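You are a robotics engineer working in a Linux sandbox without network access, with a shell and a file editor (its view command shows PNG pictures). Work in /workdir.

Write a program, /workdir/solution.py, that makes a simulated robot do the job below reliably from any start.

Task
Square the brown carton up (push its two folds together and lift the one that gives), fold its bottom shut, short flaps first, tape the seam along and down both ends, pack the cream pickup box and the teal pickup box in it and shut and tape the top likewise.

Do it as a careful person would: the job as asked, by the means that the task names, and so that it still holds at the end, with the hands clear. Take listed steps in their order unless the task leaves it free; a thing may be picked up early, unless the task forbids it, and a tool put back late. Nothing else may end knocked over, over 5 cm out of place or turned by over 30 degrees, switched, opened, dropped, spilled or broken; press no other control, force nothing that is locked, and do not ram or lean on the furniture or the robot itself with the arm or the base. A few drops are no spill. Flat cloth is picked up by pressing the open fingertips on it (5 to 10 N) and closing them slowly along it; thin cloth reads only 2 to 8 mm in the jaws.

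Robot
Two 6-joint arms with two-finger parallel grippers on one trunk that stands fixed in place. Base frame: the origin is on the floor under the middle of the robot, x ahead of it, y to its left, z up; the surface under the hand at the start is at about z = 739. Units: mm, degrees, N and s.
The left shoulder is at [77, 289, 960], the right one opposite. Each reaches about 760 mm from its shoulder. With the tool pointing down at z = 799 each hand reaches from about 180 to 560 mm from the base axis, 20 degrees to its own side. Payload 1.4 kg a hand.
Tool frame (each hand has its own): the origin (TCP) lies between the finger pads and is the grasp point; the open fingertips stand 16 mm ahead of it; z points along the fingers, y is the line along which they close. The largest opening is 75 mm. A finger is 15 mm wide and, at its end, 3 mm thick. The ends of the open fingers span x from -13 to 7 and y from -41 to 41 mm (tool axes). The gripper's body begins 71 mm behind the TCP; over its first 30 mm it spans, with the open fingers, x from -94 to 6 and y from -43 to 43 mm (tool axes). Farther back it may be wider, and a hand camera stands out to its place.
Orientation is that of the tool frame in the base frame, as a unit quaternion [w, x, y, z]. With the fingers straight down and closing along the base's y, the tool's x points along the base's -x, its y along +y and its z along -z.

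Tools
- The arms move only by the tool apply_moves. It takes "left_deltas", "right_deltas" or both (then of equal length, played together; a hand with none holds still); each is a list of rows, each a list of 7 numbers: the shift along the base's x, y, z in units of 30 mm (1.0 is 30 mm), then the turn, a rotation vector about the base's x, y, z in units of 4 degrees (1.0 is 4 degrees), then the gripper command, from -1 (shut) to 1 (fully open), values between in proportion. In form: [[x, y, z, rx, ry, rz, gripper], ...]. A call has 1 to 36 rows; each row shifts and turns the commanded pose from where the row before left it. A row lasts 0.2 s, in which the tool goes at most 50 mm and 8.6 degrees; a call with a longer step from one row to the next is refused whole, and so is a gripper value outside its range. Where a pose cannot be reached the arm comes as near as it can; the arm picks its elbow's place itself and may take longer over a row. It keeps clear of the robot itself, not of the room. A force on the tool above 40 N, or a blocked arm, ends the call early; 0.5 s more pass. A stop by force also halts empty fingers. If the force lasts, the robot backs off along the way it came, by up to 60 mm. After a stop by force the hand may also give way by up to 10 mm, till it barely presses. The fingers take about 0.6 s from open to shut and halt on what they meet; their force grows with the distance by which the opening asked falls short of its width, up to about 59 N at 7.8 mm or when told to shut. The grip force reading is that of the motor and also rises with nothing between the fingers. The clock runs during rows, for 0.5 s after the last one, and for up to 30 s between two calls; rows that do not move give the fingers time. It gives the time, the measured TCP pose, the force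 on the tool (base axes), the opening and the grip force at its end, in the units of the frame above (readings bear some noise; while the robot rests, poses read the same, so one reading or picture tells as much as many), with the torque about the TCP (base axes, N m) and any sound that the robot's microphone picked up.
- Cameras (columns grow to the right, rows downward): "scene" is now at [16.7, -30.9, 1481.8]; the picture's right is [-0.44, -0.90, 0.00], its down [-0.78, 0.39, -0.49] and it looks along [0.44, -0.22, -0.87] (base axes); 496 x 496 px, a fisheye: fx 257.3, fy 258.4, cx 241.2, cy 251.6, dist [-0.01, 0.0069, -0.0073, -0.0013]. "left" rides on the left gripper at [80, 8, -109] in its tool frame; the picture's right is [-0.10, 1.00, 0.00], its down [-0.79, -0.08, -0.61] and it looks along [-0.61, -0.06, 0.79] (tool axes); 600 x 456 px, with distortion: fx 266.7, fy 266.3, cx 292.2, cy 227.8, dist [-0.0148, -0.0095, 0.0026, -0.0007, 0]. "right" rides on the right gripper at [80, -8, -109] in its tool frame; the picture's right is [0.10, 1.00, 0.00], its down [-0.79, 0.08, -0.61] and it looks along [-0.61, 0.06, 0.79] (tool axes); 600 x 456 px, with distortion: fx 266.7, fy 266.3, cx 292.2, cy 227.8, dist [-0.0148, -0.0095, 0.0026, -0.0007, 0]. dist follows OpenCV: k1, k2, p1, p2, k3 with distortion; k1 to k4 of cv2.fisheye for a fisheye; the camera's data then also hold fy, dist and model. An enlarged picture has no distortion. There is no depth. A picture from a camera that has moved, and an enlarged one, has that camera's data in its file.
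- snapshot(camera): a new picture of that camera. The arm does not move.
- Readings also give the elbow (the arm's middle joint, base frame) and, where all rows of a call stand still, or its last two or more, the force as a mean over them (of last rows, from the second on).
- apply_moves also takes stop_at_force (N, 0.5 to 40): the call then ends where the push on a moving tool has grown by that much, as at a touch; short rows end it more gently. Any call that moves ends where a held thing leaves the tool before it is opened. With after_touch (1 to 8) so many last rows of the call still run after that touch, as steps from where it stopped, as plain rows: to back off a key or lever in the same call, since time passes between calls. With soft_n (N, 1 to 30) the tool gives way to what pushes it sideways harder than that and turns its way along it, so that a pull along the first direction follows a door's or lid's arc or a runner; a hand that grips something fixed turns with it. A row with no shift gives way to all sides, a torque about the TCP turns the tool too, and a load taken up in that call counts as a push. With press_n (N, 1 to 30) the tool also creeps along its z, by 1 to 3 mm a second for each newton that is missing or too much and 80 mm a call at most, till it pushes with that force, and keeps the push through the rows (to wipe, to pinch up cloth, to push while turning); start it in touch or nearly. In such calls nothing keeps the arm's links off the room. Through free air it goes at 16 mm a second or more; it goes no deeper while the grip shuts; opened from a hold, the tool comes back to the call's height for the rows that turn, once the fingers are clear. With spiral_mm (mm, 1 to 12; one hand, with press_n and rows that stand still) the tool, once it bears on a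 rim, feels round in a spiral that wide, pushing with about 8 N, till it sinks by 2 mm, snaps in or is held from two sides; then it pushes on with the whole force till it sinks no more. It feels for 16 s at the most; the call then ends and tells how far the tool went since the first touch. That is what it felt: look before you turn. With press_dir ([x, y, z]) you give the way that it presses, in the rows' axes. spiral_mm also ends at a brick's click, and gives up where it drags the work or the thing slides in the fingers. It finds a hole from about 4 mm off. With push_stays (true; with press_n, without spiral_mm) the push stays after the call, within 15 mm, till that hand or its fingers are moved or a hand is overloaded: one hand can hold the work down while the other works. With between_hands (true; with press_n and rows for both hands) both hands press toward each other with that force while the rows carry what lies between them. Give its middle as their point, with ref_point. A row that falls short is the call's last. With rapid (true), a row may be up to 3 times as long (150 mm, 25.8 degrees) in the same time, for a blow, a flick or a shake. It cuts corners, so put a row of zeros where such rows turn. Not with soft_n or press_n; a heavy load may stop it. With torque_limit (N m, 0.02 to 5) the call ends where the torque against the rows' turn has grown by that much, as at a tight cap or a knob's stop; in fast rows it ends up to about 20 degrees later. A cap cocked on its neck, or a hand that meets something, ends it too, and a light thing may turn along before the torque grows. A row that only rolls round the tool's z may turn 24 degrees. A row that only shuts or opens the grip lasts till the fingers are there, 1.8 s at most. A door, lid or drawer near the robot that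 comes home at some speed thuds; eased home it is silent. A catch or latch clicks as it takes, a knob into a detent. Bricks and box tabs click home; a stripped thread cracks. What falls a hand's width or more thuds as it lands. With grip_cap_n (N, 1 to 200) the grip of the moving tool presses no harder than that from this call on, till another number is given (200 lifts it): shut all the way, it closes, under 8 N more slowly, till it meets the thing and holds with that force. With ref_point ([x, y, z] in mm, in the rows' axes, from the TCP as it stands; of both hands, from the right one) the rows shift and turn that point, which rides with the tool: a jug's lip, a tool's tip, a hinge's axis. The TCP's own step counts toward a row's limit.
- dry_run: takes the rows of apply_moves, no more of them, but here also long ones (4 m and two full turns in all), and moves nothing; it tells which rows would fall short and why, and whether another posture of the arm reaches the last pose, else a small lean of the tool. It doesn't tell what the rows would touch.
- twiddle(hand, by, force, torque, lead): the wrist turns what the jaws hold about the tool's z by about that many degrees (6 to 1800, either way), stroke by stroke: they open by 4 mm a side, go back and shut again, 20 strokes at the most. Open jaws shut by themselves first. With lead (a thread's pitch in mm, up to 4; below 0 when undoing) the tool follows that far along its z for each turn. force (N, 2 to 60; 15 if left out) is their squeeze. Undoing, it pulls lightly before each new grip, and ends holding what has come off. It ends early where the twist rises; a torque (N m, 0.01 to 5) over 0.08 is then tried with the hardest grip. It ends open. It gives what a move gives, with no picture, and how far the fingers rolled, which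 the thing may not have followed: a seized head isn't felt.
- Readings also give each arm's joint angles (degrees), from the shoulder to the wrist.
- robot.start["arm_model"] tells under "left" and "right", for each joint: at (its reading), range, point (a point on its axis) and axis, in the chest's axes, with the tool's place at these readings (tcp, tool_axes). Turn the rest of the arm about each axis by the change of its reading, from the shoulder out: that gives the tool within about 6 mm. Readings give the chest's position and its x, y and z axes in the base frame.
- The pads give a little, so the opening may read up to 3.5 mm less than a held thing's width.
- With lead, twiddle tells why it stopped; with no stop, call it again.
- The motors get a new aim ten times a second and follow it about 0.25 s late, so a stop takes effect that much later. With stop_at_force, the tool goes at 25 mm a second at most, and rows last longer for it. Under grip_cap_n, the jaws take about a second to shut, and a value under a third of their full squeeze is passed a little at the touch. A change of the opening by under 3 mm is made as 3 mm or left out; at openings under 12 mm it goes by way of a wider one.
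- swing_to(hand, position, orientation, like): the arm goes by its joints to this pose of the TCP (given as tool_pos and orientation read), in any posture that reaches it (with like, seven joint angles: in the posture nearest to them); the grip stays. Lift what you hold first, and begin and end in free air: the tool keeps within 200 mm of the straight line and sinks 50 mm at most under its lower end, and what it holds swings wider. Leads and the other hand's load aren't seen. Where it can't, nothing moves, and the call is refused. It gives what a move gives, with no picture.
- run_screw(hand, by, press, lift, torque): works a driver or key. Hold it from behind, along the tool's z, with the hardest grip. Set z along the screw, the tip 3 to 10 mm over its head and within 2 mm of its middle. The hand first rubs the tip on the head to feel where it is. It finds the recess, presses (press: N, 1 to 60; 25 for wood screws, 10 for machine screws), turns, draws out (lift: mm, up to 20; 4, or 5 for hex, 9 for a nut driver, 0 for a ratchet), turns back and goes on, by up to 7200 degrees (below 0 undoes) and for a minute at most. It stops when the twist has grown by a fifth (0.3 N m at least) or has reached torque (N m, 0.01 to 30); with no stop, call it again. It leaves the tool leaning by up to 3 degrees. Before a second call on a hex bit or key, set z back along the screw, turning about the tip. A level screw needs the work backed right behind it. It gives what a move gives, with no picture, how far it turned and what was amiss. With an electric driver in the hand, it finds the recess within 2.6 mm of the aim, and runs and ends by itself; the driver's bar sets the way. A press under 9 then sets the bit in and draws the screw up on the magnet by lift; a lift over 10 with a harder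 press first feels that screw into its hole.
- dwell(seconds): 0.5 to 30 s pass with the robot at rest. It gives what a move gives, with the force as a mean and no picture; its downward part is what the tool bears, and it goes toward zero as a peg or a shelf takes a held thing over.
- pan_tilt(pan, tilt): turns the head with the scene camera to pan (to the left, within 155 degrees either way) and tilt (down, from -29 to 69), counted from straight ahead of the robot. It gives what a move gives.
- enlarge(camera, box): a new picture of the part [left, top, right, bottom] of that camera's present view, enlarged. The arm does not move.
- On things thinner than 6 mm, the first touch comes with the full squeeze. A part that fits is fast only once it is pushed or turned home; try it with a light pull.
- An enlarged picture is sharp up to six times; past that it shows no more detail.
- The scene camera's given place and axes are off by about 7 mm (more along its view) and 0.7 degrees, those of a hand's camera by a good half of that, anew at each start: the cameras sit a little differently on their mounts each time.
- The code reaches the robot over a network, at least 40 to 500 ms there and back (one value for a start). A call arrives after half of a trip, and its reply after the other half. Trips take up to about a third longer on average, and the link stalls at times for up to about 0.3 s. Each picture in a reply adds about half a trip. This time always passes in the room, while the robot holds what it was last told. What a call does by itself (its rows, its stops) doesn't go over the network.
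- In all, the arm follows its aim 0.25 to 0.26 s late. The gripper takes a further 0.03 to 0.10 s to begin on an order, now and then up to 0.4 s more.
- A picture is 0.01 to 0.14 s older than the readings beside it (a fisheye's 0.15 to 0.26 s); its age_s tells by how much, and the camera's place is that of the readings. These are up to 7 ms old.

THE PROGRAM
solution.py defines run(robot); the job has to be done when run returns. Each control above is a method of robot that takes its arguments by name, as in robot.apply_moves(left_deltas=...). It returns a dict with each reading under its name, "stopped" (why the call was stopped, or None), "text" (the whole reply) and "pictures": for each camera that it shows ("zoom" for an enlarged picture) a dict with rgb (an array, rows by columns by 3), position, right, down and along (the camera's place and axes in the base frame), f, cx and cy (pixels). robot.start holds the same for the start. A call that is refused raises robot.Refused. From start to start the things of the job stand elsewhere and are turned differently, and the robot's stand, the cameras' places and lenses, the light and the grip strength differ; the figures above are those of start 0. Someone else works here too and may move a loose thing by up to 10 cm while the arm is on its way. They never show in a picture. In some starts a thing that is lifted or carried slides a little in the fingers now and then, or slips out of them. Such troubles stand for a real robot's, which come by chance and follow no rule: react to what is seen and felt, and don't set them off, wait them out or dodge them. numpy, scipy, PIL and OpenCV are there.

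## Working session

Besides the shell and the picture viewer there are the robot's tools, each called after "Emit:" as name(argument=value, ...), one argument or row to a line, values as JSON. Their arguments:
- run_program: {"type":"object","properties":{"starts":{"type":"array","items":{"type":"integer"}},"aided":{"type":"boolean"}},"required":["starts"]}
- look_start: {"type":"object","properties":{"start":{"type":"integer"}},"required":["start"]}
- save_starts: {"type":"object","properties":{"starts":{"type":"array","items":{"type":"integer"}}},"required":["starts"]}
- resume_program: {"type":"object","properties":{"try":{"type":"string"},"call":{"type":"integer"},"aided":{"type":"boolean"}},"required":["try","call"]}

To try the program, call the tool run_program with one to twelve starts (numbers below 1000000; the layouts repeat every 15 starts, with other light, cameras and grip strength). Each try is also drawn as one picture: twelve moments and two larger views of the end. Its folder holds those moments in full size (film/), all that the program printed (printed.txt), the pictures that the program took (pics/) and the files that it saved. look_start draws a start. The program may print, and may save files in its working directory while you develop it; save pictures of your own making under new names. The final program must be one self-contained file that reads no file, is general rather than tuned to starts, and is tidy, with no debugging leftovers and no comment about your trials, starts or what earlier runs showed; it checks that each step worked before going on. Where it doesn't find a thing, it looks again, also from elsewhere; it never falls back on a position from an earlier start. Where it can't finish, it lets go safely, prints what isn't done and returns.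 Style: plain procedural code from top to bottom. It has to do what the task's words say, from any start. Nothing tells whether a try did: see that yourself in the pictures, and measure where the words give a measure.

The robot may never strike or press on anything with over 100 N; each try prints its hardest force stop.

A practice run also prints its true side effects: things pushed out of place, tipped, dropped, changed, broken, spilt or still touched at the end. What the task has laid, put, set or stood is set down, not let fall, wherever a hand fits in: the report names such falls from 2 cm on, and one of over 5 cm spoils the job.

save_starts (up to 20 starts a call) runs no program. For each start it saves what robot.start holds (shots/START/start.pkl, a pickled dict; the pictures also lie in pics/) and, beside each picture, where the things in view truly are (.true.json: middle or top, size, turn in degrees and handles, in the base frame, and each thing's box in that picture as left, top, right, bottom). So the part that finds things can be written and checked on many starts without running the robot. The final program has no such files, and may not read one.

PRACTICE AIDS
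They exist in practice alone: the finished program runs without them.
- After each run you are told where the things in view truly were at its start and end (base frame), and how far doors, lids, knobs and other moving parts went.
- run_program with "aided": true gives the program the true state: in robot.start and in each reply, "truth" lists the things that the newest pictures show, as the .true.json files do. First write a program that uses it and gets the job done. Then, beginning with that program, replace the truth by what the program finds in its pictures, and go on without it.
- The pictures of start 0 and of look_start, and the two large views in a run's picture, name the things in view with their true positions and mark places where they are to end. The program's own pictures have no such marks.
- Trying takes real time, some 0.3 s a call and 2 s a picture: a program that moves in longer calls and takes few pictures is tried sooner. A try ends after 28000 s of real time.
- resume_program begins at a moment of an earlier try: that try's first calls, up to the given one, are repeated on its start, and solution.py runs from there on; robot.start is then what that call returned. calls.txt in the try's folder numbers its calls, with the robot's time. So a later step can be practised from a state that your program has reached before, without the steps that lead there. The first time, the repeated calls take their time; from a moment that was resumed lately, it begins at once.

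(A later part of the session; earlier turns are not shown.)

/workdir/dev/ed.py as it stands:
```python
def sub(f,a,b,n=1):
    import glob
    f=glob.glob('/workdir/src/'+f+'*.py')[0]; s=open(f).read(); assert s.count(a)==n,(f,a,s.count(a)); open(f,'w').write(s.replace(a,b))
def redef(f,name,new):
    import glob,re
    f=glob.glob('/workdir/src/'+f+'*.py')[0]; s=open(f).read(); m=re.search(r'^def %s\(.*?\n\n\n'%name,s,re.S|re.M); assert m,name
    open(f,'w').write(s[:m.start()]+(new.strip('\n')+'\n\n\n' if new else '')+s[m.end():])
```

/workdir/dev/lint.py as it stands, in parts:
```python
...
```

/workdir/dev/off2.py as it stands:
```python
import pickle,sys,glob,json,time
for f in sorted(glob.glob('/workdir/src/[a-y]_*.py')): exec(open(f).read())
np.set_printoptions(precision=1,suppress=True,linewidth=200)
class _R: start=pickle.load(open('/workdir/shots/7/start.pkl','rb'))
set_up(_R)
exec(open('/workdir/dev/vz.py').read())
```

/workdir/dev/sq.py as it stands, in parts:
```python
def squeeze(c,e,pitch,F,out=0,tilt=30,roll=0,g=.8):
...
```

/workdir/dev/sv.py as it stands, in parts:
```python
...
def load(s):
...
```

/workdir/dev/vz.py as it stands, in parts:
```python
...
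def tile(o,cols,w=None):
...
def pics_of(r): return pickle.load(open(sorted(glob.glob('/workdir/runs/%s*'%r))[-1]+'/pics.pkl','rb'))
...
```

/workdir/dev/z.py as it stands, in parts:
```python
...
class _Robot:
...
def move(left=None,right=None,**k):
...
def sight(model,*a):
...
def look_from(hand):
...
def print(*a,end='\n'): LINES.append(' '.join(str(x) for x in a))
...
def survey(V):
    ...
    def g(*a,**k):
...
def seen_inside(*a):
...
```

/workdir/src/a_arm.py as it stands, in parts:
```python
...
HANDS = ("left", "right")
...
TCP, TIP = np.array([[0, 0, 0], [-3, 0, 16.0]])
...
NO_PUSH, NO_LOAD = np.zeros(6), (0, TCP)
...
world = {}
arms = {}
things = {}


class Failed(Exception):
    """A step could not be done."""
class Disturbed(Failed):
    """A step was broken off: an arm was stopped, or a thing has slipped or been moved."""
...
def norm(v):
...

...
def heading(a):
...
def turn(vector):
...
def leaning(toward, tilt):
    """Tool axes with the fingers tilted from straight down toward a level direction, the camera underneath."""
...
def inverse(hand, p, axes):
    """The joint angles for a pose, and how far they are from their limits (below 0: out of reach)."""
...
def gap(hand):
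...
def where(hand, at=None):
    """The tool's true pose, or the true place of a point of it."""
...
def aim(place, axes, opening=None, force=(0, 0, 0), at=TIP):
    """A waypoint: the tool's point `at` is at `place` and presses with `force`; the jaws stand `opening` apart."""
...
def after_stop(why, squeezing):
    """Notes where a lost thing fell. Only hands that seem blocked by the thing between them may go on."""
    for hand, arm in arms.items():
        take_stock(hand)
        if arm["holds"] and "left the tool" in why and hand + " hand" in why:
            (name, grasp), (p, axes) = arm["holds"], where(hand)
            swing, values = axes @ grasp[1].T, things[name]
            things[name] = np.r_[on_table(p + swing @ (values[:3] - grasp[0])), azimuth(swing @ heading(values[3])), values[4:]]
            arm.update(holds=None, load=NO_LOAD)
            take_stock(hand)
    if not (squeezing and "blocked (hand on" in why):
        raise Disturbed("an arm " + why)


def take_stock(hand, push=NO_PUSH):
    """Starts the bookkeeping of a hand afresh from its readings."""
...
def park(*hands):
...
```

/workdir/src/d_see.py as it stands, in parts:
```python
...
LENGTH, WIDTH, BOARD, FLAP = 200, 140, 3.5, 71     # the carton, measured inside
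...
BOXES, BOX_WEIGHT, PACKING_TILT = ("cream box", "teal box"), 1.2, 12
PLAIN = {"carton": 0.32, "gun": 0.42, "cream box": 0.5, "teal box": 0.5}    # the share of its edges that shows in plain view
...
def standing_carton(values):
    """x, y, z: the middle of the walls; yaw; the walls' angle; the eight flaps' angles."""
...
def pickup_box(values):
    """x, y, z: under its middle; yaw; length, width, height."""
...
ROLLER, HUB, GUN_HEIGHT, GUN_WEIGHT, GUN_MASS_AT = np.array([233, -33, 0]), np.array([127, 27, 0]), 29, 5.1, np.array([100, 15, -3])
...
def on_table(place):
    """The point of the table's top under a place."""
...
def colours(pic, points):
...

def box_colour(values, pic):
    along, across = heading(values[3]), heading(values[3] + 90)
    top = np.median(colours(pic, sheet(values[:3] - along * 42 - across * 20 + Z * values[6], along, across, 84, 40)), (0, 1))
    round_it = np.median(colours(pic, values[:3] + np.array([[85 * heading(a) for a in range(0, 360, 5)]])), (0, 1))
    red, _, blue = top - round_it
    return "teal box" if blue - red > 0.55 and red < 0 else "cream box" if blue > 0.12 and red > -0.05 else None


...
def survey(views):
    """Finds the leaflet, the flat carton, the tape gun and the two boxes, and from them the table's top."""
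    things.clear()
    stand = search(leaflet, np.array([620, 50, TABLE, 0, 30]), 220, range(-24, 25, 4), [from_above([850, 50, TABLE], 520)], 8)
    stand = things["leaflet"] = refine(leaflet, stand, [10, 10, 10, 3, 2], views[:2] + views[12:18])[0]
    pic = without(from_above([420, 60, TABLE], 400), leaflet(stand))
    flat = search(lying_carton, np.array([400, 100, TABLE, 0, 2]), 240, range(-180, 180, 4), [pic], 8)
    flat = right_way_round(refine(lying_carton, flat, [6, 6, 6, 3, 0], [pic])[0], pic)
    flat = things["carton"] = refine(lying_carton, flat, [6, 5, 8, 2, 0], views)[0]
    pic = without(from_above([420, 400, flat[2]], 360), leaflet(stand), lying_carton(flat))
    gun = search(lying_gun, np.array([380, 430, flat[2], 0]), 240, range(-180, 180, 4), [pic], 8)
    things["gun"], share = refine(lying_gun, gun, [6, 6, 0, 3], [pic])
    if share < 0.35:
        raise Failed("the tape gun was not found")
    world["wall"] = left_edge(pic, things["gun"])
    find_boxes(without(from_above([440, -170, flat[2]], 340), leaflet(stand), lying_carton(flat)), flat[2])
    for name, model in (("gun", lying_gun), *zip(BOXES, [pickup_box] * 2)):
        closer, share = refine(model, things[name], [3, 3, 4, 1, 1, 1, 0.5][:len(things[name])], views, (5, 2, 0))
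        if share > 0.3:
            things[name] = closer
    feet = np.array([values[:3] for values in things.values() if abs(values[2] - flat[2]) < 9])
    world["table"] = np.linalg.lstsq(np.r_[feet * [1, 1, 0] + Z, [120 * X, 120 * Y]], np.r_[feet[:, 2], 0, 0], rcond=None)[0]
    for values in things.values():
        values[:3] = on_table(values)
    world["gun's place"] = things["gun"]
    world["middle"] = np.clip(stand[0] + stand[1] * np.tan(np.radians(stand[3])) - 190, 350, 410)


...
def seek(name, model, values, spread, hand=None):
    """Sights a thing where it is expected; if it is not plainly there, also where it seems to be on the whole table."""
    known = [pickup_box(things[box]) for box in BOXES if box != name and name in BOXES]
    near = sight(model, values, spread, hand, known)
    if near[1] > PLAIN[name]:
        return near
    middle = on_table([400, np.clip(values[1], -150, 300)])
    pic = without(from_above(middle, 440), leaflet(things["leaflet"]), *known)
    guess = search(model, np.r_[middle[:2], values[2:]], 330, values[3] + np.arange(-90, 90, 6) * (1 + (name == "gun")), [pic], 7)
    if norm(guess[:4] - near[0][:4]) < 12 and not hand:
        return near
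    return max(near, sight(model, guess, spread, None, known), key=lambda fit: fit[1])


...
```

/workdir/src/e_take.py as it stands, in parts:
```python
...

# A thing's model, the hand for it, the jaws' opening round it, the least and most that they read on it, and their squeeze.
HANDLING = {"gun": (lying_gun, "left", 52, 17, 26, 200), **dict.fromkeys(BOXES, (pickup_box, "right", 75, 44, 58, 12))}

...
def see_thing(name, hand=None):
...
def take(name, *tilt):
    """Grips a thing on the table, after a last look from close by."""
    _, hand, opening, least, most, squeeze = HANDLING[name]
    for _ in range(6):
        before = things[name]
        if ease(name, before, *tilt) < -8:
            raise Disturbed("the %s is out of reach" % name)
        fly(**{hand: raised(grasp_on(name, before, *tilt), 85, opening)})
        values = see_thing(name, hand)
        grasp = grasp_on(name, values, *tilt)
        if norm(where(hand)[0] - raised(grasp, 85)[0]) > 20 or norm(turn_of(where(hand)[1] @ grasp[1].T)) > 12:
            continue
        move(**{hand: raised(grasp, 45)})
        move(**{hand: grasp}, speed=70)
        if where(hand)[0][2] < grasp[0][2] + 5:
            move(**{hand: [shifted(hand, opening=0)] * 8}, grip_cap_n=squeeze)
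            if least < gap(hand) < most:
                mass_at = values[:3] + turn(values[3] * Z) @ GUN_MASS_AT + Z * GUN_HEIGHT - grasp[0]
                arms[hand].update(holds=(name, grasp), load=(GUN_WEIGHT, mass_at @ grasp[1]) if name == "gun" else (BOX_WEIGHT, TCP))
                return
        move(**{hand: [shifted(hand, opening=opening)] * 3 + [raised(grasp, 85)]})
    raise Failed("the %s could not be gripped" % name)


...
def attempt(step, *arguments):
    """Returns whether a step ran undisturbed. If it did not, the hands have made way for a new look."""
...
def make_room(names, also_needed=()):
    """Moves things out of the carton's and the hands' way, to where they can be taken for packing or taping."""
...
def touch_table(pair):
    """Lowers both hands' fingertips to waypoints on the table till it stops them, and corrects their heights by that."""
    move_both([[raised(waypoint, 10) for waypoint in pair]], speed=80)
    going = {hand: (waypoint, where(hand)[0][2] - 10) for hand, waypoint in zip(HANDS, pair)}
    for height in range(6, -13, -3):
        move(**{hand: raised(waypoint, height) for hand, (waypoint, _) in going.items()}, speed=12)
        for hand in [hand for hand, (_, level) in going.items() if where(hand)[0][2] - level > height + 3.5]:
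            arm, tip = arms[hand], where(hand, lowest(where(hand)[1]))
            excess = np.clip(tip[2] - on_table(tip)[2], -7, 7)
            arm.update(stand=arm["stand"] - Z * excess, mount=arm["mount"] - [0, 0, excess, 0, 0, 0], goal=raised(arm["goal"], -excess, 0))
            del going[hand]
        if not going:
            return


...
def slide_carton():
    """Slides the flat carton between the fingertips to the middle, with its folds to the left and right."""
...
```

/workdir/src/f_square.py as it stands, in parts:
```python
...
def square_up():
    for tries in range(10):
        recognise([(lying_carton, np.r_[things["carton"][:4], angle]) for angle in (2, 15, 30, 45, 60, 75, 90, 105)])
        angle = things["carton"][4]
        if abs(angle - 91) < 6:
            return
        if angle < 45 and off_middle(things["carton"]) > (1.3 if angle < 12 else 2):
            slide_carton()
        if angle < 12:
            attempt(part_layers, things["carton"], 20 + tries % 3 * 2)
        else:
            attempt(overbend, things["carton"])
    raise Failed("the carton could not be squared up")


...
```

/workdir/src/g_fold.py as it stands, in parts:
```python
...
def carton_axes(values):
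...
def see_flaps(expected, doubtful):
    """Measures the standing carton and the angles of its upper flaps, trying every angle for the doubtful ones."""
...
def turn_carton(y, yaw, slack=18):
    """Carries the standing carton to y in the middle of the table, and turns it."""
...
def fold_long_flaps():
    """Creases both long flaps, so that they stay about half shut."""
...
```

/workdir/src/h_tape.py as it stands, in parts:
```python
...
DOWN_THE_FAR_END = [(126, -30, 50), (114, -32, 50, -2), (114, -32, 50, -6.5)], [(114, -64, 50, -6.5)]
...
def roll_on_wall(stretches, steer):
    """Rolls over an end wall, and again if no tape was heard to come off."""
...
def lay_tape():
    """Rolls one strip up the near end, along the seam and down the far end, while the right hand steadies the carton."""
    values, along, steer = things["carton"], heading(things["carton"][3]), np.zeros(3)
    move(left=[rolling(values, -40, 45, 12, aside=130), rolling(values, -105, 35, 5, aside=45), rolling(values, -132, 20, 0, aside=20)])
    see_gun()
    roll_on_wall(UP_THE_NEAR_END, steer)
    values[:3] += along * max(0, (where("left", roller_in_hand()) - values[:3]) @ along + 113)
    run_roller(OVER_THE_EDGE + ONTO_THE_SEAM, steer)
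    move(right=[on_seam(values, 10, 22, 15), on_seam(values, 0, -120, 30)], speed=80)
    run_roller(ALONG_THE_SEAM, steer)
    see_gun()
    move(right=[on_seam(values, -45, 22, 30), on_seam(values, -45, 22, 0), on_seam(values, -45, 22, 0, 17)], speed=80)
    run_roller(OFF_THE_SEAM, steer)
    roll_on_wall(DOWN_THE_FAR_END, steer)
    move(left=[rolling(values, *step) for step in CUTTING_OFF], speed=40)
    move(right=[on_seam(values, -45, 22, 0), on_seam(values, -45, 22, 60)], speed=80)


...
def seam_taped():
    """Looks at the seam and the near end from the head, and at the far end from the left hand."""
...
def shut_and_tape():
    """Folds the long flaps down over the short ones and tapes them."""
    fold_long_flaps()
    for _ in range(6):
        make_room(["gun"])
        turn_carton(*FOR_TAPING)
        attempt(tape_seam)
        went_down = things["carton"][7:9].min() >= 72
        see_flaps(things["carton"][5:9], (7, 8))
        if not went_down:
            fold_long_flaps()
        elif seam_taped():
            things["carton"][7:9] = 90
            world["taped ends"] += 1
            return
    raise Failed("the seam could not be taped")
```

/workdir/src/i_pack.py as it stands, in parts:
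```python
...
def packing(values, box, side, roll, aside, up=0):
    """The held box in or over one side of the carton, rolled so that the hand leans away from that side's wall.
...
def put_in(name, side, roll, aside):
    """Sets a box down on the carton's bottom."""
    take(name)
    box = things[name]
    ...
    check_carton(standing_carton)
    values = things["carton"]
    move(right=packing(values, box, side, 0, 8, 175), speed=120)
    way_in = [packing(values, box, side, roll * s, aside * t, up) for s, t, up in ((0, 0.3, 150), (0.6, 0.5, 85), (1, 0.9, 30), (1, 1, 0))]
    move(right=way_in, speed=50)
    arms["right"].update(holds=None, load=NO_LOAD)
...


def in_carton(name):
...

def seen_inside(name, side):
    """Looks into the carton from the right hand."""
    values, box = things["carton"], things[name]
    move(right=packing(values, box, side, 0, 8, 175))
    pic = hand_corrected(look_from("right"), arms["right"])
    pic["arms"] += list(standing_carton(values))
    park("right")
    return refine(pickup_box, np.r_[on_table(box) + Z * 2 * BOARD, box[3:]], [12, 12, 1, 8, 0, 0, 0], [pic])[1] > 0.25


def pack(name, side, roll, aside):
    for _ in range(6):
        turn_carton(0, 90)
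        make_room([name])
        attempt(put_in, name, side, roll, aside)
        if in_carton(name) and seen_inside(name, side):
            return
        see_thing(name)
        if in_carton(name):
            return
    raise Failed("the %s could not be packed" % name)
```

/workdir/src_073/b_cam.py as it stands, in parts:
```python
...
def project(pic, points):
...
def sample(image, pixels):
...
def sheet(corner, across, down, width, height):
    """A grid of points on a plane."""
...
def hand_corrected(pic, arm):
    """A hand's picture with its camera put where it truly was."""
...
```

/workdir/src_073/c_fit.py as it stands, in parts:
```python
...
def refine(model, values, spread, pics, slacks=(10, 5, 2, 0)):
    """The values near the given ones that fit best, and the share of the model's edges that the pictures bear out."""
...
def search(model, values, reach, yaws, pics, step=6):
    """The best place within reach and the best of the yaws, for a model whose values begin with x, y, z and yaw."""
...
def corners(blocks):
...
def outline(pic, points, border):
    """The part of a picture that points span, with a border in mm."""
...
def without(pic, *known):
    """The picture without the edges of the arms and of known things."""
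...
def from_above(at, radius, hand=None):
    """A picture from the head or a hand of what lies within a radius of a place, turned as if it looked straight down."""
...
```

```bash
cd /workdir/dev; cat ../runs/079_start9/lines.txt | cut -c1-170
```

```text
> t502 take_gun 
t506 #0 lying_gun 294 324 734 72 0.52 
> t512 see_gun 
gun [ 1.4 -0.6 -0.1  0. ]
> t523 see_gun 
gun [ 0.3  1.1 -0.1 -0.6]
R (-115, -56, 0, 7.5) [-113.   -3.  -54.] F [6.8 3.3 2.5] steer [-0.  2.  0.] holder [ 7. 30. -5.]
  !! t529 heard: rip
R (-115, -40, 0, 8) [-112.    2.  -43.] F [6.9 5.  4.1] steer [-0.  1.  0.] holder [ 8. 30. -5.]
R (-115, -22, 0, 8) [-112.    2.  -26.] F [7.2 3.4 2.9] steer [ 0. -1.  0.] holder [ 8. 30. -5.]
R (-76, 22, 0) [-74.  -5.  21.] F [-0.4  3.   2.4] steer [ 0. -1.  0.] holder [ 7. 29. -5.]
  !! t534 heard: rip
R (-76, 12, 0, 0, 3) [-74.  -5.  11.] F [-0.2  2.5 -0.9] steer [ 0. -1.  0.] holder [ 8. 30. -4.]
R (-74, 12, 0, 0, 9) [-76.  -7.  12.] F [ 0.1  2.3 -6.9] steer [1. 4. 0.] holder [ 8. 30. -4.]
  !! t537 heard: rip
R (-55, 11, 5, 0, 9) [-64.  -2.  12.] F [ 1.   1.5 -8.2] steer [7. 5. 0.] holder [ 7. 29. -5.]
  !! t544 heard: rip, rip
R (0, 11, 20, 0, 9) [-1.  3. 11.] F [ 0.8  0.8 -9. ] steer [8. 3. 0.] holder [  -1. -117.   27.]
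  !! t548 heard: rip, rip
R (60, 10, 34, 0, 8) [54.  6. 10.] F [ 0.9 -0.4 -7.4] steer [12. -1.  0.] holder [  -1. -117.   27.]
R (62, 14, 35) [71. -0. 12.] F [ 0.2 -0.3  0.7] steer [12. -1.  0.] holder [  -1. -117.   27.]
> t549 see_gun 
gun [ 0.2 -0.3 -0.1 -0.9]
  !! t556 heard: rip
R (80, 10, 39, 0, 8) [82.  1. 10.] F [ 0.6 -0.7 -7.9] steer [10. -2.  0.] holder [-47.  25.  -3.]
  !! t559 heard: rip
R (128, 10, 48) [138.  -1.  10.] F [ 1.  -2.2  2.8] steer [10. -2.  0.] holder [-47.  25.  -3.]
  !! t562 heard: rip
R (114, -32, 50, -6.5) [118.   4. -36.] F [-3.7 -5.8  5.9] steer [10. -5.  0.] holder [-48.  26.  -3.]
  !! t564 heard: rip
R (114, -64, 50, -6.5) [117.   1. -54.] F [-4.3 -6.   4.4] steer [10. -6.  0.] holder [-48.  25.  -3.]
  !! t569 heard: snap
> t576 put_gun_down 
> t580 see_gun 
gun [ 2.   0.2 -0.1 -0.2]
> t588 seam_taped 
t588 #5 standing_ 377 67 853 31 90 96 93 86 88 3 0 2 0 0.38 
t588 #6 standing_ 377 67 853 31 90 96 93 87 88 4 -0 2 1 0.38 
tape [45 42 41 40 45 51 55 58 60 63 66 68 67 70 71 74]
tape [24 29 30]
True
```

```bash
cd /workdir/dev; python3 - <<'E'
from ed import *
sub('h','roll_on_wall(DOWN_THE_FAR_END, steer)','roll_on_wall(DOWN_THE_FAR_END, steer - along * (steer @ along))')
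E
cat > q9.py <<'E'
exec(open('/workdir/dev/off2.py').read())
o=[]
for r in ('074_start6','074_start4','073_start1'):
    P=pics_of(r); o.append(P[4]['rgb'])
tile(o,3,480)
E
python3 q9.py; cat q7.py
```

```text
exec(open('/workdir/dev/off2.py').read())
o=[]
for r in sys.argv[1:]:
    P=pics_of(r); t,a,w,rep,th=[l for l in pickle.load(open('/workdir/runs/%s/log2.pkl'%r,'rb')) if 'table' in l[2]][0]; world.update(w); things.update(th)
    H=[p for p in P if p['by']=='from_above']; W=[p for p in P if p['by']=='survey']
    look=lambda at,rad:W[0] if W else H[2] if at[1]>200 else H[3]
    world['wall']=left_edge(from_above([420,400,w['table'][2]],360),things['gun']); pic=from_above([400,201 if not W else 170,740],620); im=pic['rgb'].copy(); out=[]
    def carry(name,goal):
        tilts = (-15, -5, 28, 40, 15) if name == "gun" else (0, 8, -8, 16, -16, 24, 32, 40)
        out.extend([name[:4],things[name][[0,1,3]].astype(int),goal[[0,1,3]].astype(int),round(max(min(ease(name,things[name],t),ease(name,goal,t)) for t in tilts)),round(ease(name,goal))]); things[name]=goal; draw(pic,HANDLING[name][0](goal),im)
    see_thing=lambda n,h=0:things[n]
    try: make_room(HANDLING,swept_areas(things['carton']))
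    except Failed as e: out.append(e)
    a,n=world['wall']; e=project(pic,np.array([a+np.cross(n,Z)*k for k in(-300,300)])).astype(int); cv2.line(im,tuple(e[0].tolist()),tuple(e[1].tolist()),(255,0,0),1)
    print(r,world['wall'][0][1].round(),round(azimuth(world['wall'][1])-90),*out); o.append(im[140:420])
o+=[o[0]*0]*(-len(o)%2); cv2.imwrite('/workdir/m.png',np.vstack([np.hstack(o[i:i+2]) for i in range(0,len(o),2)])[:,:,::-1])
```

View /workdir/m.png

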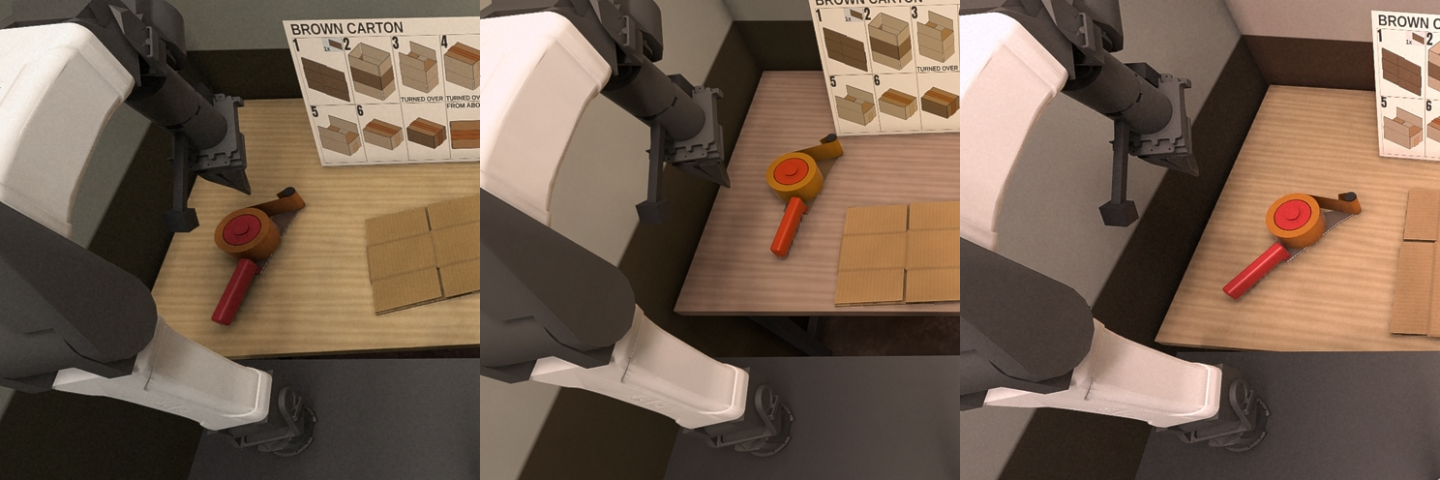

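```bash
cd /workdir/dev; cat > e.py <<'E'
from ed import *
sub('d','''def box_colour(values, pic):''','''def by_its_handle(values, pic):
    """The gun turned about its roll so that its handle lies where the picture is reddest."""
    def redness(option):
        along, across = heading(option[3]), heading(option[3] + 90)
        handle = sheet(option[:3] - along * 56 - across * 10 + Z * (GUN_HEIGHT + 5), along * 2, across * 2, 56, 11)
        return colours(pic, handle).mean((0, 1)) @ [1, -1, 0]

    hub = values[:3] + turn(values[3] * Z) @ HUB
    return max((np.r_[hub - turn(yaw * Z) @ HUB, yaw] for yaw in range(-180, 180)), key=redness)


def box_colour(values, pic):''')
sub('d','refine(lying_gun, gun, [6, 6, 0, 3], [pic])','refine(lying_gun, by_its_handle(gun, pic), [6, 6, 0, 3], [pic])')
sub('d','''values[3] + np.arange(-90, 90, 6) * (1 + (name == "gun")), [pic], 7)
''','''values[3] + np.arange(-90, 90, 6), [pic], 7)
    if name == "gun":
        guess = by_its_handle(guess, pic)
''')
# flaps restored when the tape is not there
sub('h','''        elif seam_taped():
            things["carton"][7:9] = 90
            world["taped ends"] += 1
            return
''','''        elif seam_taped():
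            things["carton"][7:9] = 90
            world["taped ends"] += 1
            return
''')
E
python3 e.py
cat > q9.py <<'E'
exec(open('/workdir/dev/off2.py').read())
for r in sys.argv[1:]:
    P=pics_of(r); V,A,W,TR,_=pickle.load(open('/workdir/runs/%s/cal.pkl'%r,'rb')); world.update(W); arms.update(A); H=iter([p for p in P if p['by']=='from_above'])
    look=lambda at,rad:next(H)
    survey(V); g=things['gun']; print(r,(g[:3]+turn(g[3]*Z)@[93,17,0]).round(),g[3].round(),TR['red tape gun']['centre'],TR['red tape gun']['yaw'],world['wall'][0][1].round())
E
python3 q9.py 074_start6 074_start4 073_start0 073_start2 073_start3 074_start8; grep -v "^>" ../runs/074_start9/lines.txt | sed -n 44,66p | cut -c1-130
```

```text
074_start6 [398. 517. 740.] -7.0 [405.0, 518.0, 777.0] -8.0 704.0
074_start4 [539. 401. 738.] -7.0 [543.0, 400.0, 773.0] -8.0 590.0
073_start0 [415. 399. 737.] -4.0 [421.0, 392.0, 768.0] -5.0 564.0
073_start2 [443. 526. 745.] 8.0 [449.0, 524.0, 771.0] 9.0 671.0
073_start3 [349. 436. 733.] -16.0 [347.0, 443.0, 766.0] -17.0 586.0
074_start8 [508. 297. 743.] -10.0 [522.0, 296.0, 768.0] -10.0 550.0
t494 #59 standing_ 379 64 853 31 92 94 93 44 53 3 0 0 1 0.45 bbf=53 fbf=44 lbf=96 lw=91 rbf=95
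t500 #60 standing_ 378 62 853 31 91 91 91 88 93 3 1 -2 2 0.45 bbf=84 btf=6 fbf=91 lbf=96 lw=90 rbf=95
t500 #61 standing_ 379 63 853 31 90 91 91 88 93 3 0 -2 1 0.46 bbf=84 btf=6 fbf=91 lbf=96 lw=90 rbf=95
t507 #62 lying_gun 295 324 735 72 0.51 
gun [ 2.4  1.7 -2.5 -3. ]
  !! t533 heard: rip, snap
gun [ 3.8 -0.3  0.3 -0.9]
gun [ 3.3 -0.1  3.3  1.7]
t584 #69 standing_ 394 7 853 14 87 93 92 92 94 3 1 1 1 0.41 bbf=53 fbf=53 lbf=96 lw=87 rbf=95
t584 #70 standing_ 394 7 853 14 87 93 93 53 54 2 1 2 1 0.48 bbf=53 fbf=53 lbf=96 lw=87 rbf=95
t584 #71 standing_ 394 7 853 13 87 92 94 94 91 3 1 3 1 0.38 bbf=53 fbf=53 lbf=96 lw=87 rbf=95
t584 #72 standing_ 395 7 853 14 87 93 94 95 92 3 1 3 1 0.40 bbf=53 fbf=53 lbf=96 lw=87 rbf=95
tape [  1  49  47   4  -4  -1  -2 -58 -36 -44 -53  -3  -2  -2  -3  -1]
t584 #74 lying_gun 300 325 735 70 0.62 
t596 #76 standing_ 394 7 853 14 88 93 94 95 92 3 0 3 1 0.40 bbf=53 fbf=53 lbf=96 lw=87 rbf=95
t609 #77 standing_ 374 65 853 33 93 92 95 95 93 3 0 2 -0 0.36 bbf=53 fbf=53 lbf=96 lw=92 rbf=95
t615 #78 standing_ 373 65 853 34 93 92 95 96 93 3 0 2 -0 0.35 bbf=53 fbf=53 lbf=96 lw=92 rbf=95
t621 #79 standing_ 379 54 853 34 91 96 86 88 81 2 -0 -0 0 0.43 bbf=82 btf=8 fbf=91 lbf=96 lw=90 rbf=95
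t621 #80 standing_ 379 53 853 34 91 96 87 88 82 2 0 -1 0 0.44 bbf=82 btf=8 fbf=91 lbf=96 lw=90 rbf=95
t629 #81 lying_gun 298 323 735 71 0.53 
gun [ 2.4  2.1 -1.8 -1. ]
  !! t655 heard: rip, snap
gun [ 3.2 -0.1 -0.3 -0.7]
```

```bash
cd /workdir/dev; cat > e.py <<'E'
from ed import *
sub('h','''        see_flaps(things["carton"][5:9], (7, 8))
        if not went_down:
            fold_long_flaps()
        elif seam_taped():
            things["carton"][7:9] = 90
            world["taped ends"] += 1
            return
''','''        if went_down and seam_taped():
            things["carton"][7:9] = 90
            world["taped ends"] += 1
            return
        see_flaps(things["carton"][5:9], (7, 8))
        if not went_down:
            fold_long_flaps()
''')
sub('e','''    going = {hand: (waypoint, where(hand)[0][2] - 10) for hand, waypoint in zip(HANDS, pair)}
''','''    going = {hand: (waypoint, where(hand)[0][2] - 10) for hand, waypoint in zip(HANDS, pair)}
    if any(level > waypoint[0][2] + 10 for waypoint, level in going.values()):
        raise Disturbed("something lies under the fingertips")
''')
sub('f','''            slide_carton()
        if angle < 12:''','''            slide_carton()
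        make_room(HANDLING)
        if angle < 12:''')
E
python3 e.py; python3 dg.py 074_start4 | cut -c1-400; grep -n "left the tool" -B3 -A6 ../runs/074_start4/lines.txt | cut -c1-150 | head -60
```

```text
074_start4 mv:gun@41 mv:teal@105 
   !! t150 stopped in row 6 (right hand): held thing left tool  | 
   !!! back_out t150 an arm stopped in row 6 (right hand): held thing left th | mv:teal@156 mv:cream@179 slide@204 part@229 ob@263 up@303 SHORT@329 c@354 long@376 hold@416 rr r rrrr rr S T40 T22 c@542 c@562 c@584 in:cream@608 <thud> 
   !! t627 stopped in row 11 (right hand): held thing left tool  | 
   !!! back_out t627 an arm stopped in row 11 (right hand): held thing left t | in:cream@632 in:teal@667 <thud> 
   !! t685 stopped in row 6 (right hand): held thing left tool  | 
   !!! back_out t685 an arm stopped in row 6 (right hand): held thing left th | mv:teal@693 Stopped, because the teal box could not be gripped. Not done: packing  
   !!! back_out t739 teal box could not be gripped |
12-t130 #18 pickup_bo 603 -175 738 60 96 52 32 0.70 
13-t139 #19 pickup_bo 601 -177 737 60 96 52 32 0.49 
14-t139 #21 pickup_bo 602 -174 738 61 96 52 32 0.73 
15:  !! t150 stopped in row 6 (right hand): the held thing left the tool; the commanded pose is now the measured one
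16-!!! back_out t150 an arm stopped in row 6 (right hand): the held thing left th
17-t156 #22 pickup_bo 599 -174 737 61 96 52 32 0.69 
18-> t156 carry teal box
19-t160 #23 pickup_bo 599 -177 737 61 96 52 32 0.59 
20-t175 #24 pickup_bo 559 -249 737 67 96 52 32 0.69 
21-t179 #25 pickup_bo 456 -175 738 -51 97 53 34 0.65 
--
90-> t608 put_in cream box
91-t615 #85 pickup_bo 464 -296 738 -51 97 53 34 0.68 
92-  !! t627 heard: thud
93:  !! t627 stopped in row 11 (right hand): the held thing left the tool; the commanded pose is now the measured one
94-!!! back_out t627 an arm stopped in row 11 (right hand): the held thing left t
95-!!! reach (-18, 'right', 4, array([  9.,  29.,  36., 106.,   2.,  -5.])) [('back_out', 1773), ('back_out', 922)]
96-!!! reach (-14, 'right', 0, array([  7.,  26.,  42., 102.,   2.,  -4.])) [('park', 312), ('fly', 302)]
97-t632 #86 pickup_bo 417 -254 738 -2 97 53 34 0.69 
98-t632 #87 pickup_bo 417 -254 738 -2 97 53 34 0.68 
99-> t632 put_in cream box
--
104-t671 #94 pickup_bo 559 -248 737 67 96 52 32 0.81 
105-t682 #95 standing_ 380 1 785 90 88 -2 -0 4 -2 91 93 90 89 0.41 bbf=90 fbf=90 lbf=90 lw=92 rbf=93
106-  !! t685 heard: thud
107:  !! t685 stopped in row 6 (right hand): the held thing left the tool; the commanded pose is now the measured one
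108-!!! back_out t685 an arm stopped in row 6 (right hand): the held thing left th
109-!!! reach (-10, 'right', 4, array([ 31.,  35.,  21., 113.,   7., -35.])) [('back_out', 1773), ('back_out', 922)]
110-!!! reach (-17, 'right', 0, array([ 22.,  29.,  34., 105.,   6., -28.])) [('park', 312), ('fly', 302)]
111-t693 #96 pickup_bo 377 -170 738 57 96 52 32 0.68 
112-t693 #97 pickup_bo 377 -170 738 57 96 52 32 0.69 
113-> t693 carry teal box
```

View /workdir/runs/074_start4/film.png

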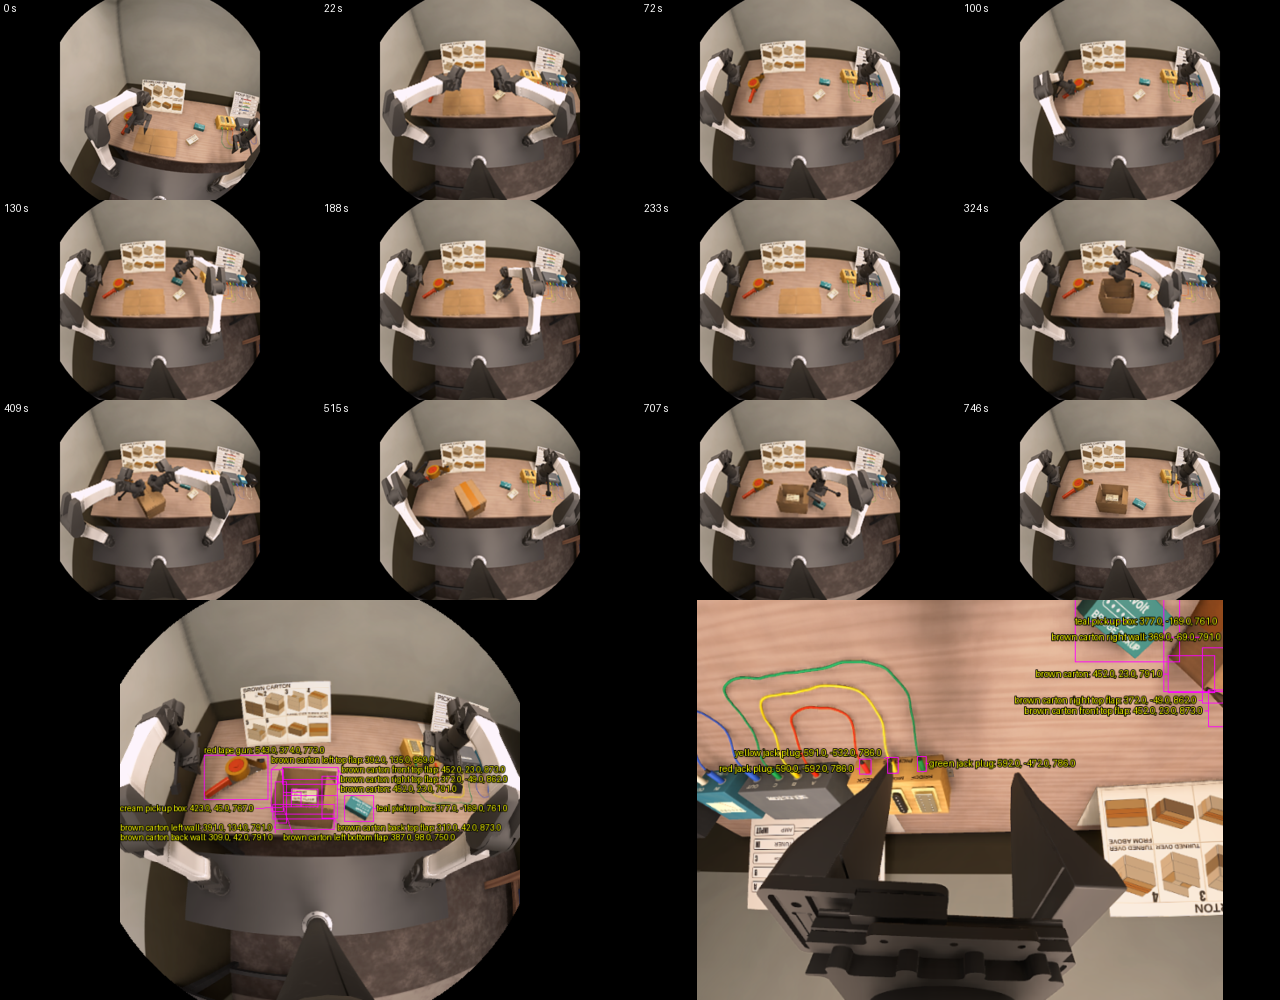

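```bash
cd /workdir/dev; cat > q9.py <<'E'
import pickle,sys
for r in sys.argv[1:]:
    o=[];last=0
    for t,a,w,rp,th in pickle.load(open('/workdir/runs/%s/log2.pkl'%r,'rb')):
        if a['right'].get('holds') and t!=last: o.append('%d:%.0f/%.0f'%(t,rp['right_finger_gap'],rp['right_gripper_force'])); last=t
    print(r,*o[:22])
E
python3 q9.py 074_start4 074_start5 074_start7 074_start8; awk '$2>664 && $2<686' ../runs/074_start4/calls.txt | tr '\n' ';'
```

```text
074_start4 169:52/14 170:52/13 171:52/13 194:52/11 195:52/12 197:52/11 623:52/12 645:52/12 647:52/11 652:52/12 656:52/12 680:52/13 681:52/13
074_start5 122:50/9 123:50/9 125:50/10 665:50/9 667:50/10 671:50/9 676:50/10 698:50/10 700:50/10 704:50/9 709:50/10
074_start7 95:51/13 96:51/13 97:51/13 119:51/11 120:51/11 121:51/10 535:51/11 539:51/11 543:51/11 548:51/11 571:51/13 574:51/13 578:51/13 583:51/13
074_start8 138:51/12 139:51/12 141:51/12 171:51/11 172:51/10 173:51/11 762:51/11 764:51/11 768:51/11 773:51/11 798:51/14 802:51/14 807:51/14 812:51/14
334 666.9 s apply_moves;335 667.6 s enlarge;336 668.6 s enlarge;337 671.4 s apply_moves;338 671.5 s snapshot;339 673.3 s apply_moves;340 674.7 s apply_moves;341 678.5 s apply_moves;342 680.1 s apply_moves;343 681.7 s apply_moves;344 681.8 s enlarge;345 685.3 s apply_moves;
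```

```bash
cd /workdir/dev; cat > q9.py <<'E'
exec(open('/workdir/dev/off2.py').read())
o=[];o2=[]
for r in sys.argv[1:]:
    P=pics_of(r); L=pickle.load(open('/workdir/runs/%s/log2.pkl'%r,'rb'))
    for p in P:
        if p['by']=='right' and p['place'][2]>1000:
            t,a,w,rp,th=[l for l in L if l[0]<=p['time']+.3][-1]; world.update(w); v=th['carton']; al,ac=carton_axes(v)
            G=sheet(on_table(v)+Z*40-al*95-ac*65,al*2,ac*2,95,65); c=colours(p,G); d=c@[-1,0,1]; d-=np.percentile(d,30)
            print(r,int(t),[(d>k).mean().round(2) for k in (.15,.25,.4,.6,.8,1)]); o.append(sample(p['rgb'],project(p,G))); o2.append(np.repeat(np.uint8(np.clip(d*200,0,255))[...,None],3,2))
cv2.imwrite('/workdir/m.png',cv2.resize(np.vstack([np.hstack(o),np.hstack(o2)]),None,fx=1.5,fy=1.5)[:,:,::-1])
E
python3 q9.py 074_start4 074_start5 074_start7 074_start8 074_start9 073_start1 | sed 's/np.float64//g'
```

```text
074_start4 663 [(0.49), (0.37), (0.28), (0.28), (0.0), (0.0)]
074_start5 682 [(0.33), (0.26), (0.26), (0.0), (0.0), (0.0)]
074_start5 715 [(0.49), (0.49), (0.17), (0.11), (0.0), (0.0)]
074_start7 554 [(0.49), (0.28), (0.28), (0.0), (0.0), (0.0)]
074_start7 589 [(0.51), (0.5), (0.18), (0.12), (0.01), (0.0)]
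074_start8 780 [(0.47), (0.3), (0.29), (0.0), (0.0), (0.0)]
074_start8 819 [(0.52), (0.5), (0.2), (0.15), (0.04), (0.0)]
074_start9 941 [(0.45), (0.29), (0.27), (0.27), (0.0), (0.0)]
074_start9 978 [(0.56), (0.45), (0.44), (0.16), (0.11), (0.0)]
073_start1 596 [(0.46), (0.39), (0.31), (0.29), (0.0), (0.0)]
073_start1 630 [(0.59), (0.54), (0.48), (0.17), (0.12), (0.01)]
```

View /workdir/m.png

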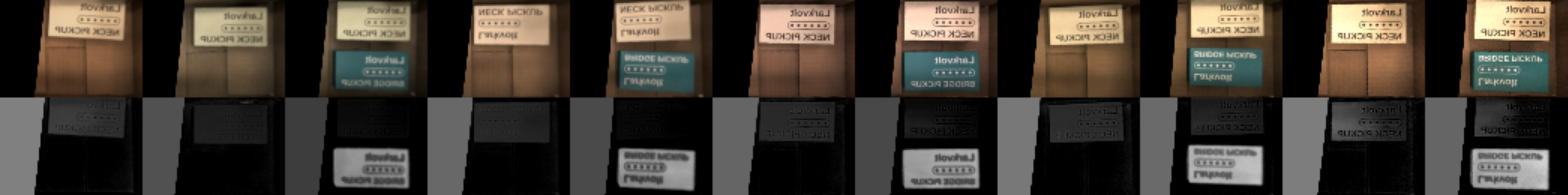

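```bash
cd /workdir/dev; cat > e.py <<'E'
from ed import *
# a box may lie on its side
sub('d','''    guess = search(model, np.r_[middle[:2], values[2:]], 330, values[3] + np.arange(-90, 90, 6), [pic], 7)
    if name == "gun":
        guess = by_its_handle(guess, pic)
    if norm(guess[:4] - near[0][:4]) < 12 and not hand:
        return near
    return max(near, sight(model, guess, spread, None, known), key=lambda fit: fit[1])
''','''    fits = [near]
    for shape in [values[4:], values[[4, 6, 5]]] if name in BOXES else [values[4:]]:
        guess = search(model, np.r_[middle[:2], values[2:4], shape], 330, values[3] + np.arange(-90, 90, 6), [pic], 7)
        if name == "gun":
            guess = by_its_handle(guess, pic)
        if hand or norm((guess - near[0])[:7]) > 12:
            fits.append(sight(model, guess, spread, None, known))
    return max(fits, key=lambda fit: fit[1])
''')
sub('d','''    """Sights a thing where it is expected; if it is not plainly there, also where it seems to be on the whole table."""
    known = [pickup_box(things[box]) for box in BOXES if box != name and name in BOXES]
    near = sight(model, values, spread, hand, known)
    if near[1] > PLAIN[name]:
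        return near
''','''    """Sights a thing where it is expected. If it has fallen or is not plainly there, searches the table, also for a box on its side."""
    known = [pickup_box(things[box]) for box in BOXES if box != name and name in BOXES]
    near = sight(model, values, spread, hand, known)
    if near[1] > PLAIN[name] and name not in fallen:
        return near
    fallen.discard(name)
''')
sub('a','''things = {}
''','''things = {}
fallen = set()
''')
sub('a','''            arm.update(holds=None, load=NO_LOAD)
            take_stock(hand)
''','''            arm.update(holds=None, load=NO_LOAD)
            take_stock(hand)
            fallen.add(name)
''')
sub('e','''# A thing's model, the hand for it, the jaws' opening round it, the least and most that they read on it, and their squeeze.
HANDLING = {"gun": (lying_gun, "left", 52, 17, 26, 200), **dict.fromkeys(BOXES, (pickup_box, "right", 75, 44, 58, 12))}''',
'''# A thing's model, the hand for it, the jaws' opening round it and their squeeze.
HANDLING = {"gun": (lying_gun, "left", 52, 200), **dict.fromkeys(BOXES, (pickup_box, "right", 75, 12))}''')
sub('e','_, hand, opening, least, most, squeeze = HANDLING[name]','_, hand, opening, squeeze = HANDLING[name]')
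sub('e','if least < gap(hand) < most:','if abs(gap(hand) - (22 if name == "gun" else values[5])) < 6:')
sub('i','''    move(right=packing(values, box, side, 0, 8, 175), speed=120)
    way_in = [packing(values, box, side, roll * s, aside * t, up) for s, t, up in ((0, 0.3, 150), (0.6, 0.5, 85), (1, 0.9, 30), (1, 1, 0))]
''','''    move(right=packing(values, box, side, 0, aside, 175), speed=120)
    way_in = [packing(values, box, side, roll * s, aside, up) for s, up in ((0, 150), (0.7, 85), (1, 40), (1, 0))]
''')
sub('i','''    move(right=packing(values, box, side, 0, 8, 175))
    pic = hand_corrected(look_from("right"), arms["right"])
    pic["arms"] += list(standing_carton(values))
    park("right")
    return refine(pickup_box, np.r_[on_table(box) + Z * 2 * BOARD, box[3:]], [12, 12, 1, 8, 0, 0, 0], [pic])[1] > 0.25
''','''    move(right=aim(on_table(values) + Z * 205, leaning(heading(values[3]), -5), at=TCP))
    pic = hand_corrected(look_from("right"), arms["right"])
    park("right")
    others = [pickup_box(things[other]) for other in BOXES if other != name and in_carton(other)]
    pic["arms"] += list(np.vstack([standing_carton(values), *others]))
    guesses = [search(pickup_box, np.r_[on_table(values) + Z * 2 * BOARD, 0, shape], 60, range(0, 180, 6), [pic], 4)
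               for shape in (box[4:], box[[4, 6, 5]])]
    return max(refine(pickup_box, guess, [8, 8, 3, 5, 0, 0, 0], [pic])[1] for guess in guesses) > 0.25
''')
sub('i','def seen_inside(name, side):','def seen_inside(name):')
redef('i','pack','''
def pack(name, side, roll, aside):
    for _ in range(8):
        place = see_thing(name)[:2]
        if in_carton(name):
            return
        if norm(place - things["carton"][:2]) < 235:
            turn_carton(min(place[1] + 280, 160), 90)
        make_room([name])
        turn_carton(0, 90)
        attempt(put_in, name, side, roll, aside)
        see_flaps(things["carton"][5:9], (5, 6, 7, 8) if name in fallen else ())
        if in_carton(name) and seen_inside(name):
            return
    raise Failed("the %s could not be packed" % name)
''')
E
python3 e.py; python3 lint.py
cat > q9.py <<'E'
exec(open('/workdir/dev/off2.py').read())
for r in sys.argv[1:]:
    P=pics_of(r); L=pickle.load(open('/workdir/runs/%s/log2.pkl'%r,'rb')); k=0
    for p in P:
        if p['by']=='right' and p['place'][2]>1000:
            t,a,w,rp,th=[l for l in L if l[0]<=p['time']+.3][-1]; world.update(w); things.update(th); values=th['carton']; k+=1
            print(r,int(t),end=' ')
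            for name in BOXES[k-1:]:
                pic={**p,'arms':list(p['arms'])}; box=things[name]
                others = [pickup_box(things[other]) for other in BOXES if other != name and in_carton(other)]
                pic["arms"] += list(np.vstack([standing_carton(values), *others]))
                guesses = [search(pickup_box, np.r_[on_table(values) + Z * 2 * BOARD, 0, shape], 60, range(0, 180, 6), [pic], 4) for shape in (box[4:], box[[4, 6, 5]])]
                print(name[:4],in_carton(name),*['%s %d %.2f'%((f[0][:2]-values[:2]).round(),f[0][3],f[1]) for f in (refine(pickup_box, guess, [8, 8, 3, 5, 0, 0, 0], [pic]) for guess in guesses)],end=' | ')
            print()
    print(inverse('right',*aim(on_table(values) + Z * 205, leaning(heading(values[3]), -5), at=TCP)[:2]))
E
python3 q9.py 074_start4 074_start5 074_start7 074_start8
```

```text
unused set()
1743 lines; longest 166
074_start4 663 crea True [42. 17.] 92 0.61 [33. 11.] 92 0.55 | teal False [41. 23.] 92 0.55 [31. 14.] 92 0.44 | 
(array([ 48.4,  59.8,  24.1,  99.9,  -3.3, -40.9]), np.float64(-11.936829792644971))
074_start5 682 crea True [31. 21.] 87 0.56 [23. 11.] 88 0.46 | teal False [31. 20.] 87 0.55 [22. 10.] 88 0.41 | 
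074_start5 715 teal True [-26.  22.] 86 0.63 [-17.  14.] 86 0.52 | 
(array([ 48.9,  58.8,  26.6,  98.6,  -3. , -36.5]), np.float64(-10.56167221773535))
074_start7 554 crea True [33. 15.] 90 0.61 [24. 20.] 90 0.37 | teal False [33. 20.] 89 0.59 [39. 11.] 89 0.47 | 
074_start7 589 teal True [-30.  25.] 92 0.62 [-35.  11.] 92 0.41 | 
(array([ 50.4,  51. ,  42.3,  90.6,  -3.2, -39.4]), np.float64(-2.605579636598577))
074_start8 780 crea True [34. 15.] 91 0.56 [25.  9.] 91 0.58 | teal False [34. 15.] 91 0.54 [40. 12.] 91 0.35 | 
074_start8 819 teal True [-29.  19.] 90 0.66 [-20.  11.] 90 0.48 | 
(array([ 48.8,  57.6,  27. ,  99.1,  -3.3, -41.7]), np.float64(-11.145366271367152))
```

```bash
cd /workdir/dev; cat > e.py <<'E'
from ed import *
redef('i','seen_inside','''
def seen_inside(name):
    """Looks into the carton from the right hand, and notes where the box lies."""
    values, box = things["carton"], things[name]
    along = heading(values[3])
    move(right=aim(on_table(values) - along * 20 + Z * 205, leaning(along, PACKING_TILT), at=TCP))
    pic = hand_corrected(look_from("right"), arms["right"])
    park("right")
    pic = without(pic, *[pickup_box(things[other]) for other in BOXES if other != name and in_carton(other)])
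    pic["arms"] += list(standing_carton(values))
    guesses = [search(pickup_box, np.r_[on_table(values) + Z * 2 * BOARD, 0, shape], 60, range(0, 180, 6), [pic], 4)
               for shape in (box[4:], box[[4, 6, 5]])]
    box, share = max((refine(pickup_box, guess, [8, 8, 3, 5, 0, 0, 0], [pic]) for guess in guesses), key=lambda fit: fit[1] * fit[0][5] ** 0.4)
    if share > 0.3:
        things[name] = box
    return share > 0.3
''')
E
python3 e.py
cat > q9.py <<'E'
exec(open('/workdir/dev/off2.py').read())
move=park=lambda *a,**k:0; hand_corrected=lambda p,a:p
_r=refine
def refine(*a):
    f=_r(*a); print('%d:%.2f'%(f[0][5],f[1]),end=' '); return f
for r in sys.argv[1:]:
    P=pics_of(r); L=pickle.load(open('/workdir/runs/%s/log2.pkl'%r,'rb')); k=0; print(r,end=' '); kept={}
    for p in P:
        if p['by']=='right' and p['place'][2]>1000:
            t,a,w,rp,th=[l for l in L if l[0]<=p['time']+.3][-1]; world.update(w); things.update(th); things.update(kept); k+=1
            look_from=lambda h:{**p,'arms':list(p['arms'])}
            for name in BOXES[k-1:]: print(name[:4],seen_inside(name),end=' | ')
            kept={BOXES[0]:things[BOXES[0]]}
    print()
    for p in [p for p in P if p.get('fit',[0])[0]=='pickup_box'][:9:2]:
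        v=p['fit'][1]; look=lambda *a:p; pic=from_above(v[:3],150)
        for shape in (v[4:],v[[4,6,5]]): refine(pickup_box,search(pickup_box,np.r_[v[:4],shape],40,[v[3]],[pic],4),[5,5,0,3,0,0,0],[pic])
        print(p['by'][0],end=' | ')
    print()
E
python3 q9.py 074_start4 074_start5 074_start7 074_start8 074_start9
```

```text
074_start4 52:0.00 33:0.00 crea False | 51:0.00 32:0.00 teal False | 
51:0.69 32:0.41 f | 51:0.71 32:0.44 r | 51:0.71 32:0.38 f | 51:0.68 32:0.38 f | 51:0.59 32:0.34 r | 
074_start5 51:0.00 33:0.00 crea False | 50:0.00 32:0.00 teal False | 50:0.00 32:0.00 teal False | 
50:0.77 32:0.33 f | 51:0.57 33:0.36 r | 50:0.77 32:0.34 f | 50:0.78 32:0.36 f | 51:0.59 33:0.27 f | 
074_start7 52:0.00 34:0.00 crea False | 51:0.00 33:0.00 teal False | 51:0.00 33:0.00 teal False | 
51:0.75 33:0.35 f | 51:0.79 33:0.33 r | 52:0.76 34:0.40 r | 51:0.67 33:0.34 f | 52:0.55 34:0.30 f | 
074_start8 51:0.00 34:0.00 crea False | 51:0.00 33:0.00 teal False | 51:0.00 33:0.00 teal False | 
51:0.68 34:0.37 f | 51:0.61 34:0.40 r | 51:0.83 33:0.39 r | 51:0.65 34:0.40 f | 51:0.65 34:0.41 f | 
074_start9 49:0.00 33:0.00 crea False | 49:0.00 32:0.00 teal False | 49:0.00 32:0.00 teal False | 
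49:0.66 33:0.36 f | 49:0.55 33:0.35 r | 49:0.82 32:0.36 r | 49:0.57 33:0.32 f | 49:0.62 33:0.34 r | 
```

```bash
cd /workdir/dev; cat > q10.py <<'E'
exec(open('/workdir/dev/off2.py').read())
P=pics_of('074_start4'); pic=[p for p in P if p['by']=='right' and p['place'][2]>1000][0]
for b in pic['arms']:
    c=corners(b[None]); d=((c-pic['place'])@pic['axes'][:,2]).min()
    if d>20: print(round(d),outline(pic,c,3).mean().round(2),abs(project(pic,c)).max().round(),end=' | ')
E
python3 q10.py
```

```text
240 0.0 590.0 | 188 0.0 756.0 | 320 0.0 474.0 | 279 0.0 533.0 | 329 0.0 473.0 | 299 0.0 528.0 | 141 0.03 897.0 | 149 0.0 1019.0 | 45 0.18 538.0 | 107 0.02 298.0 | 75 0.08 423.0 | 111 0.02 395.0 | 80 0.08 475.0 | 268 0.02 360.0 | 222 0.03 368.0 | 268 0.03 366.0 | 114 0.0 468.0 | 68 0.0 543.0 | 168 0.01 416.0 | 126 0.03 474.0 | 82 0.06 548.0 | 181 0.04 418.0 | 114 0.02 238.0 | 70 0.05 232.0 | 174 0.04 323.0 | 
```

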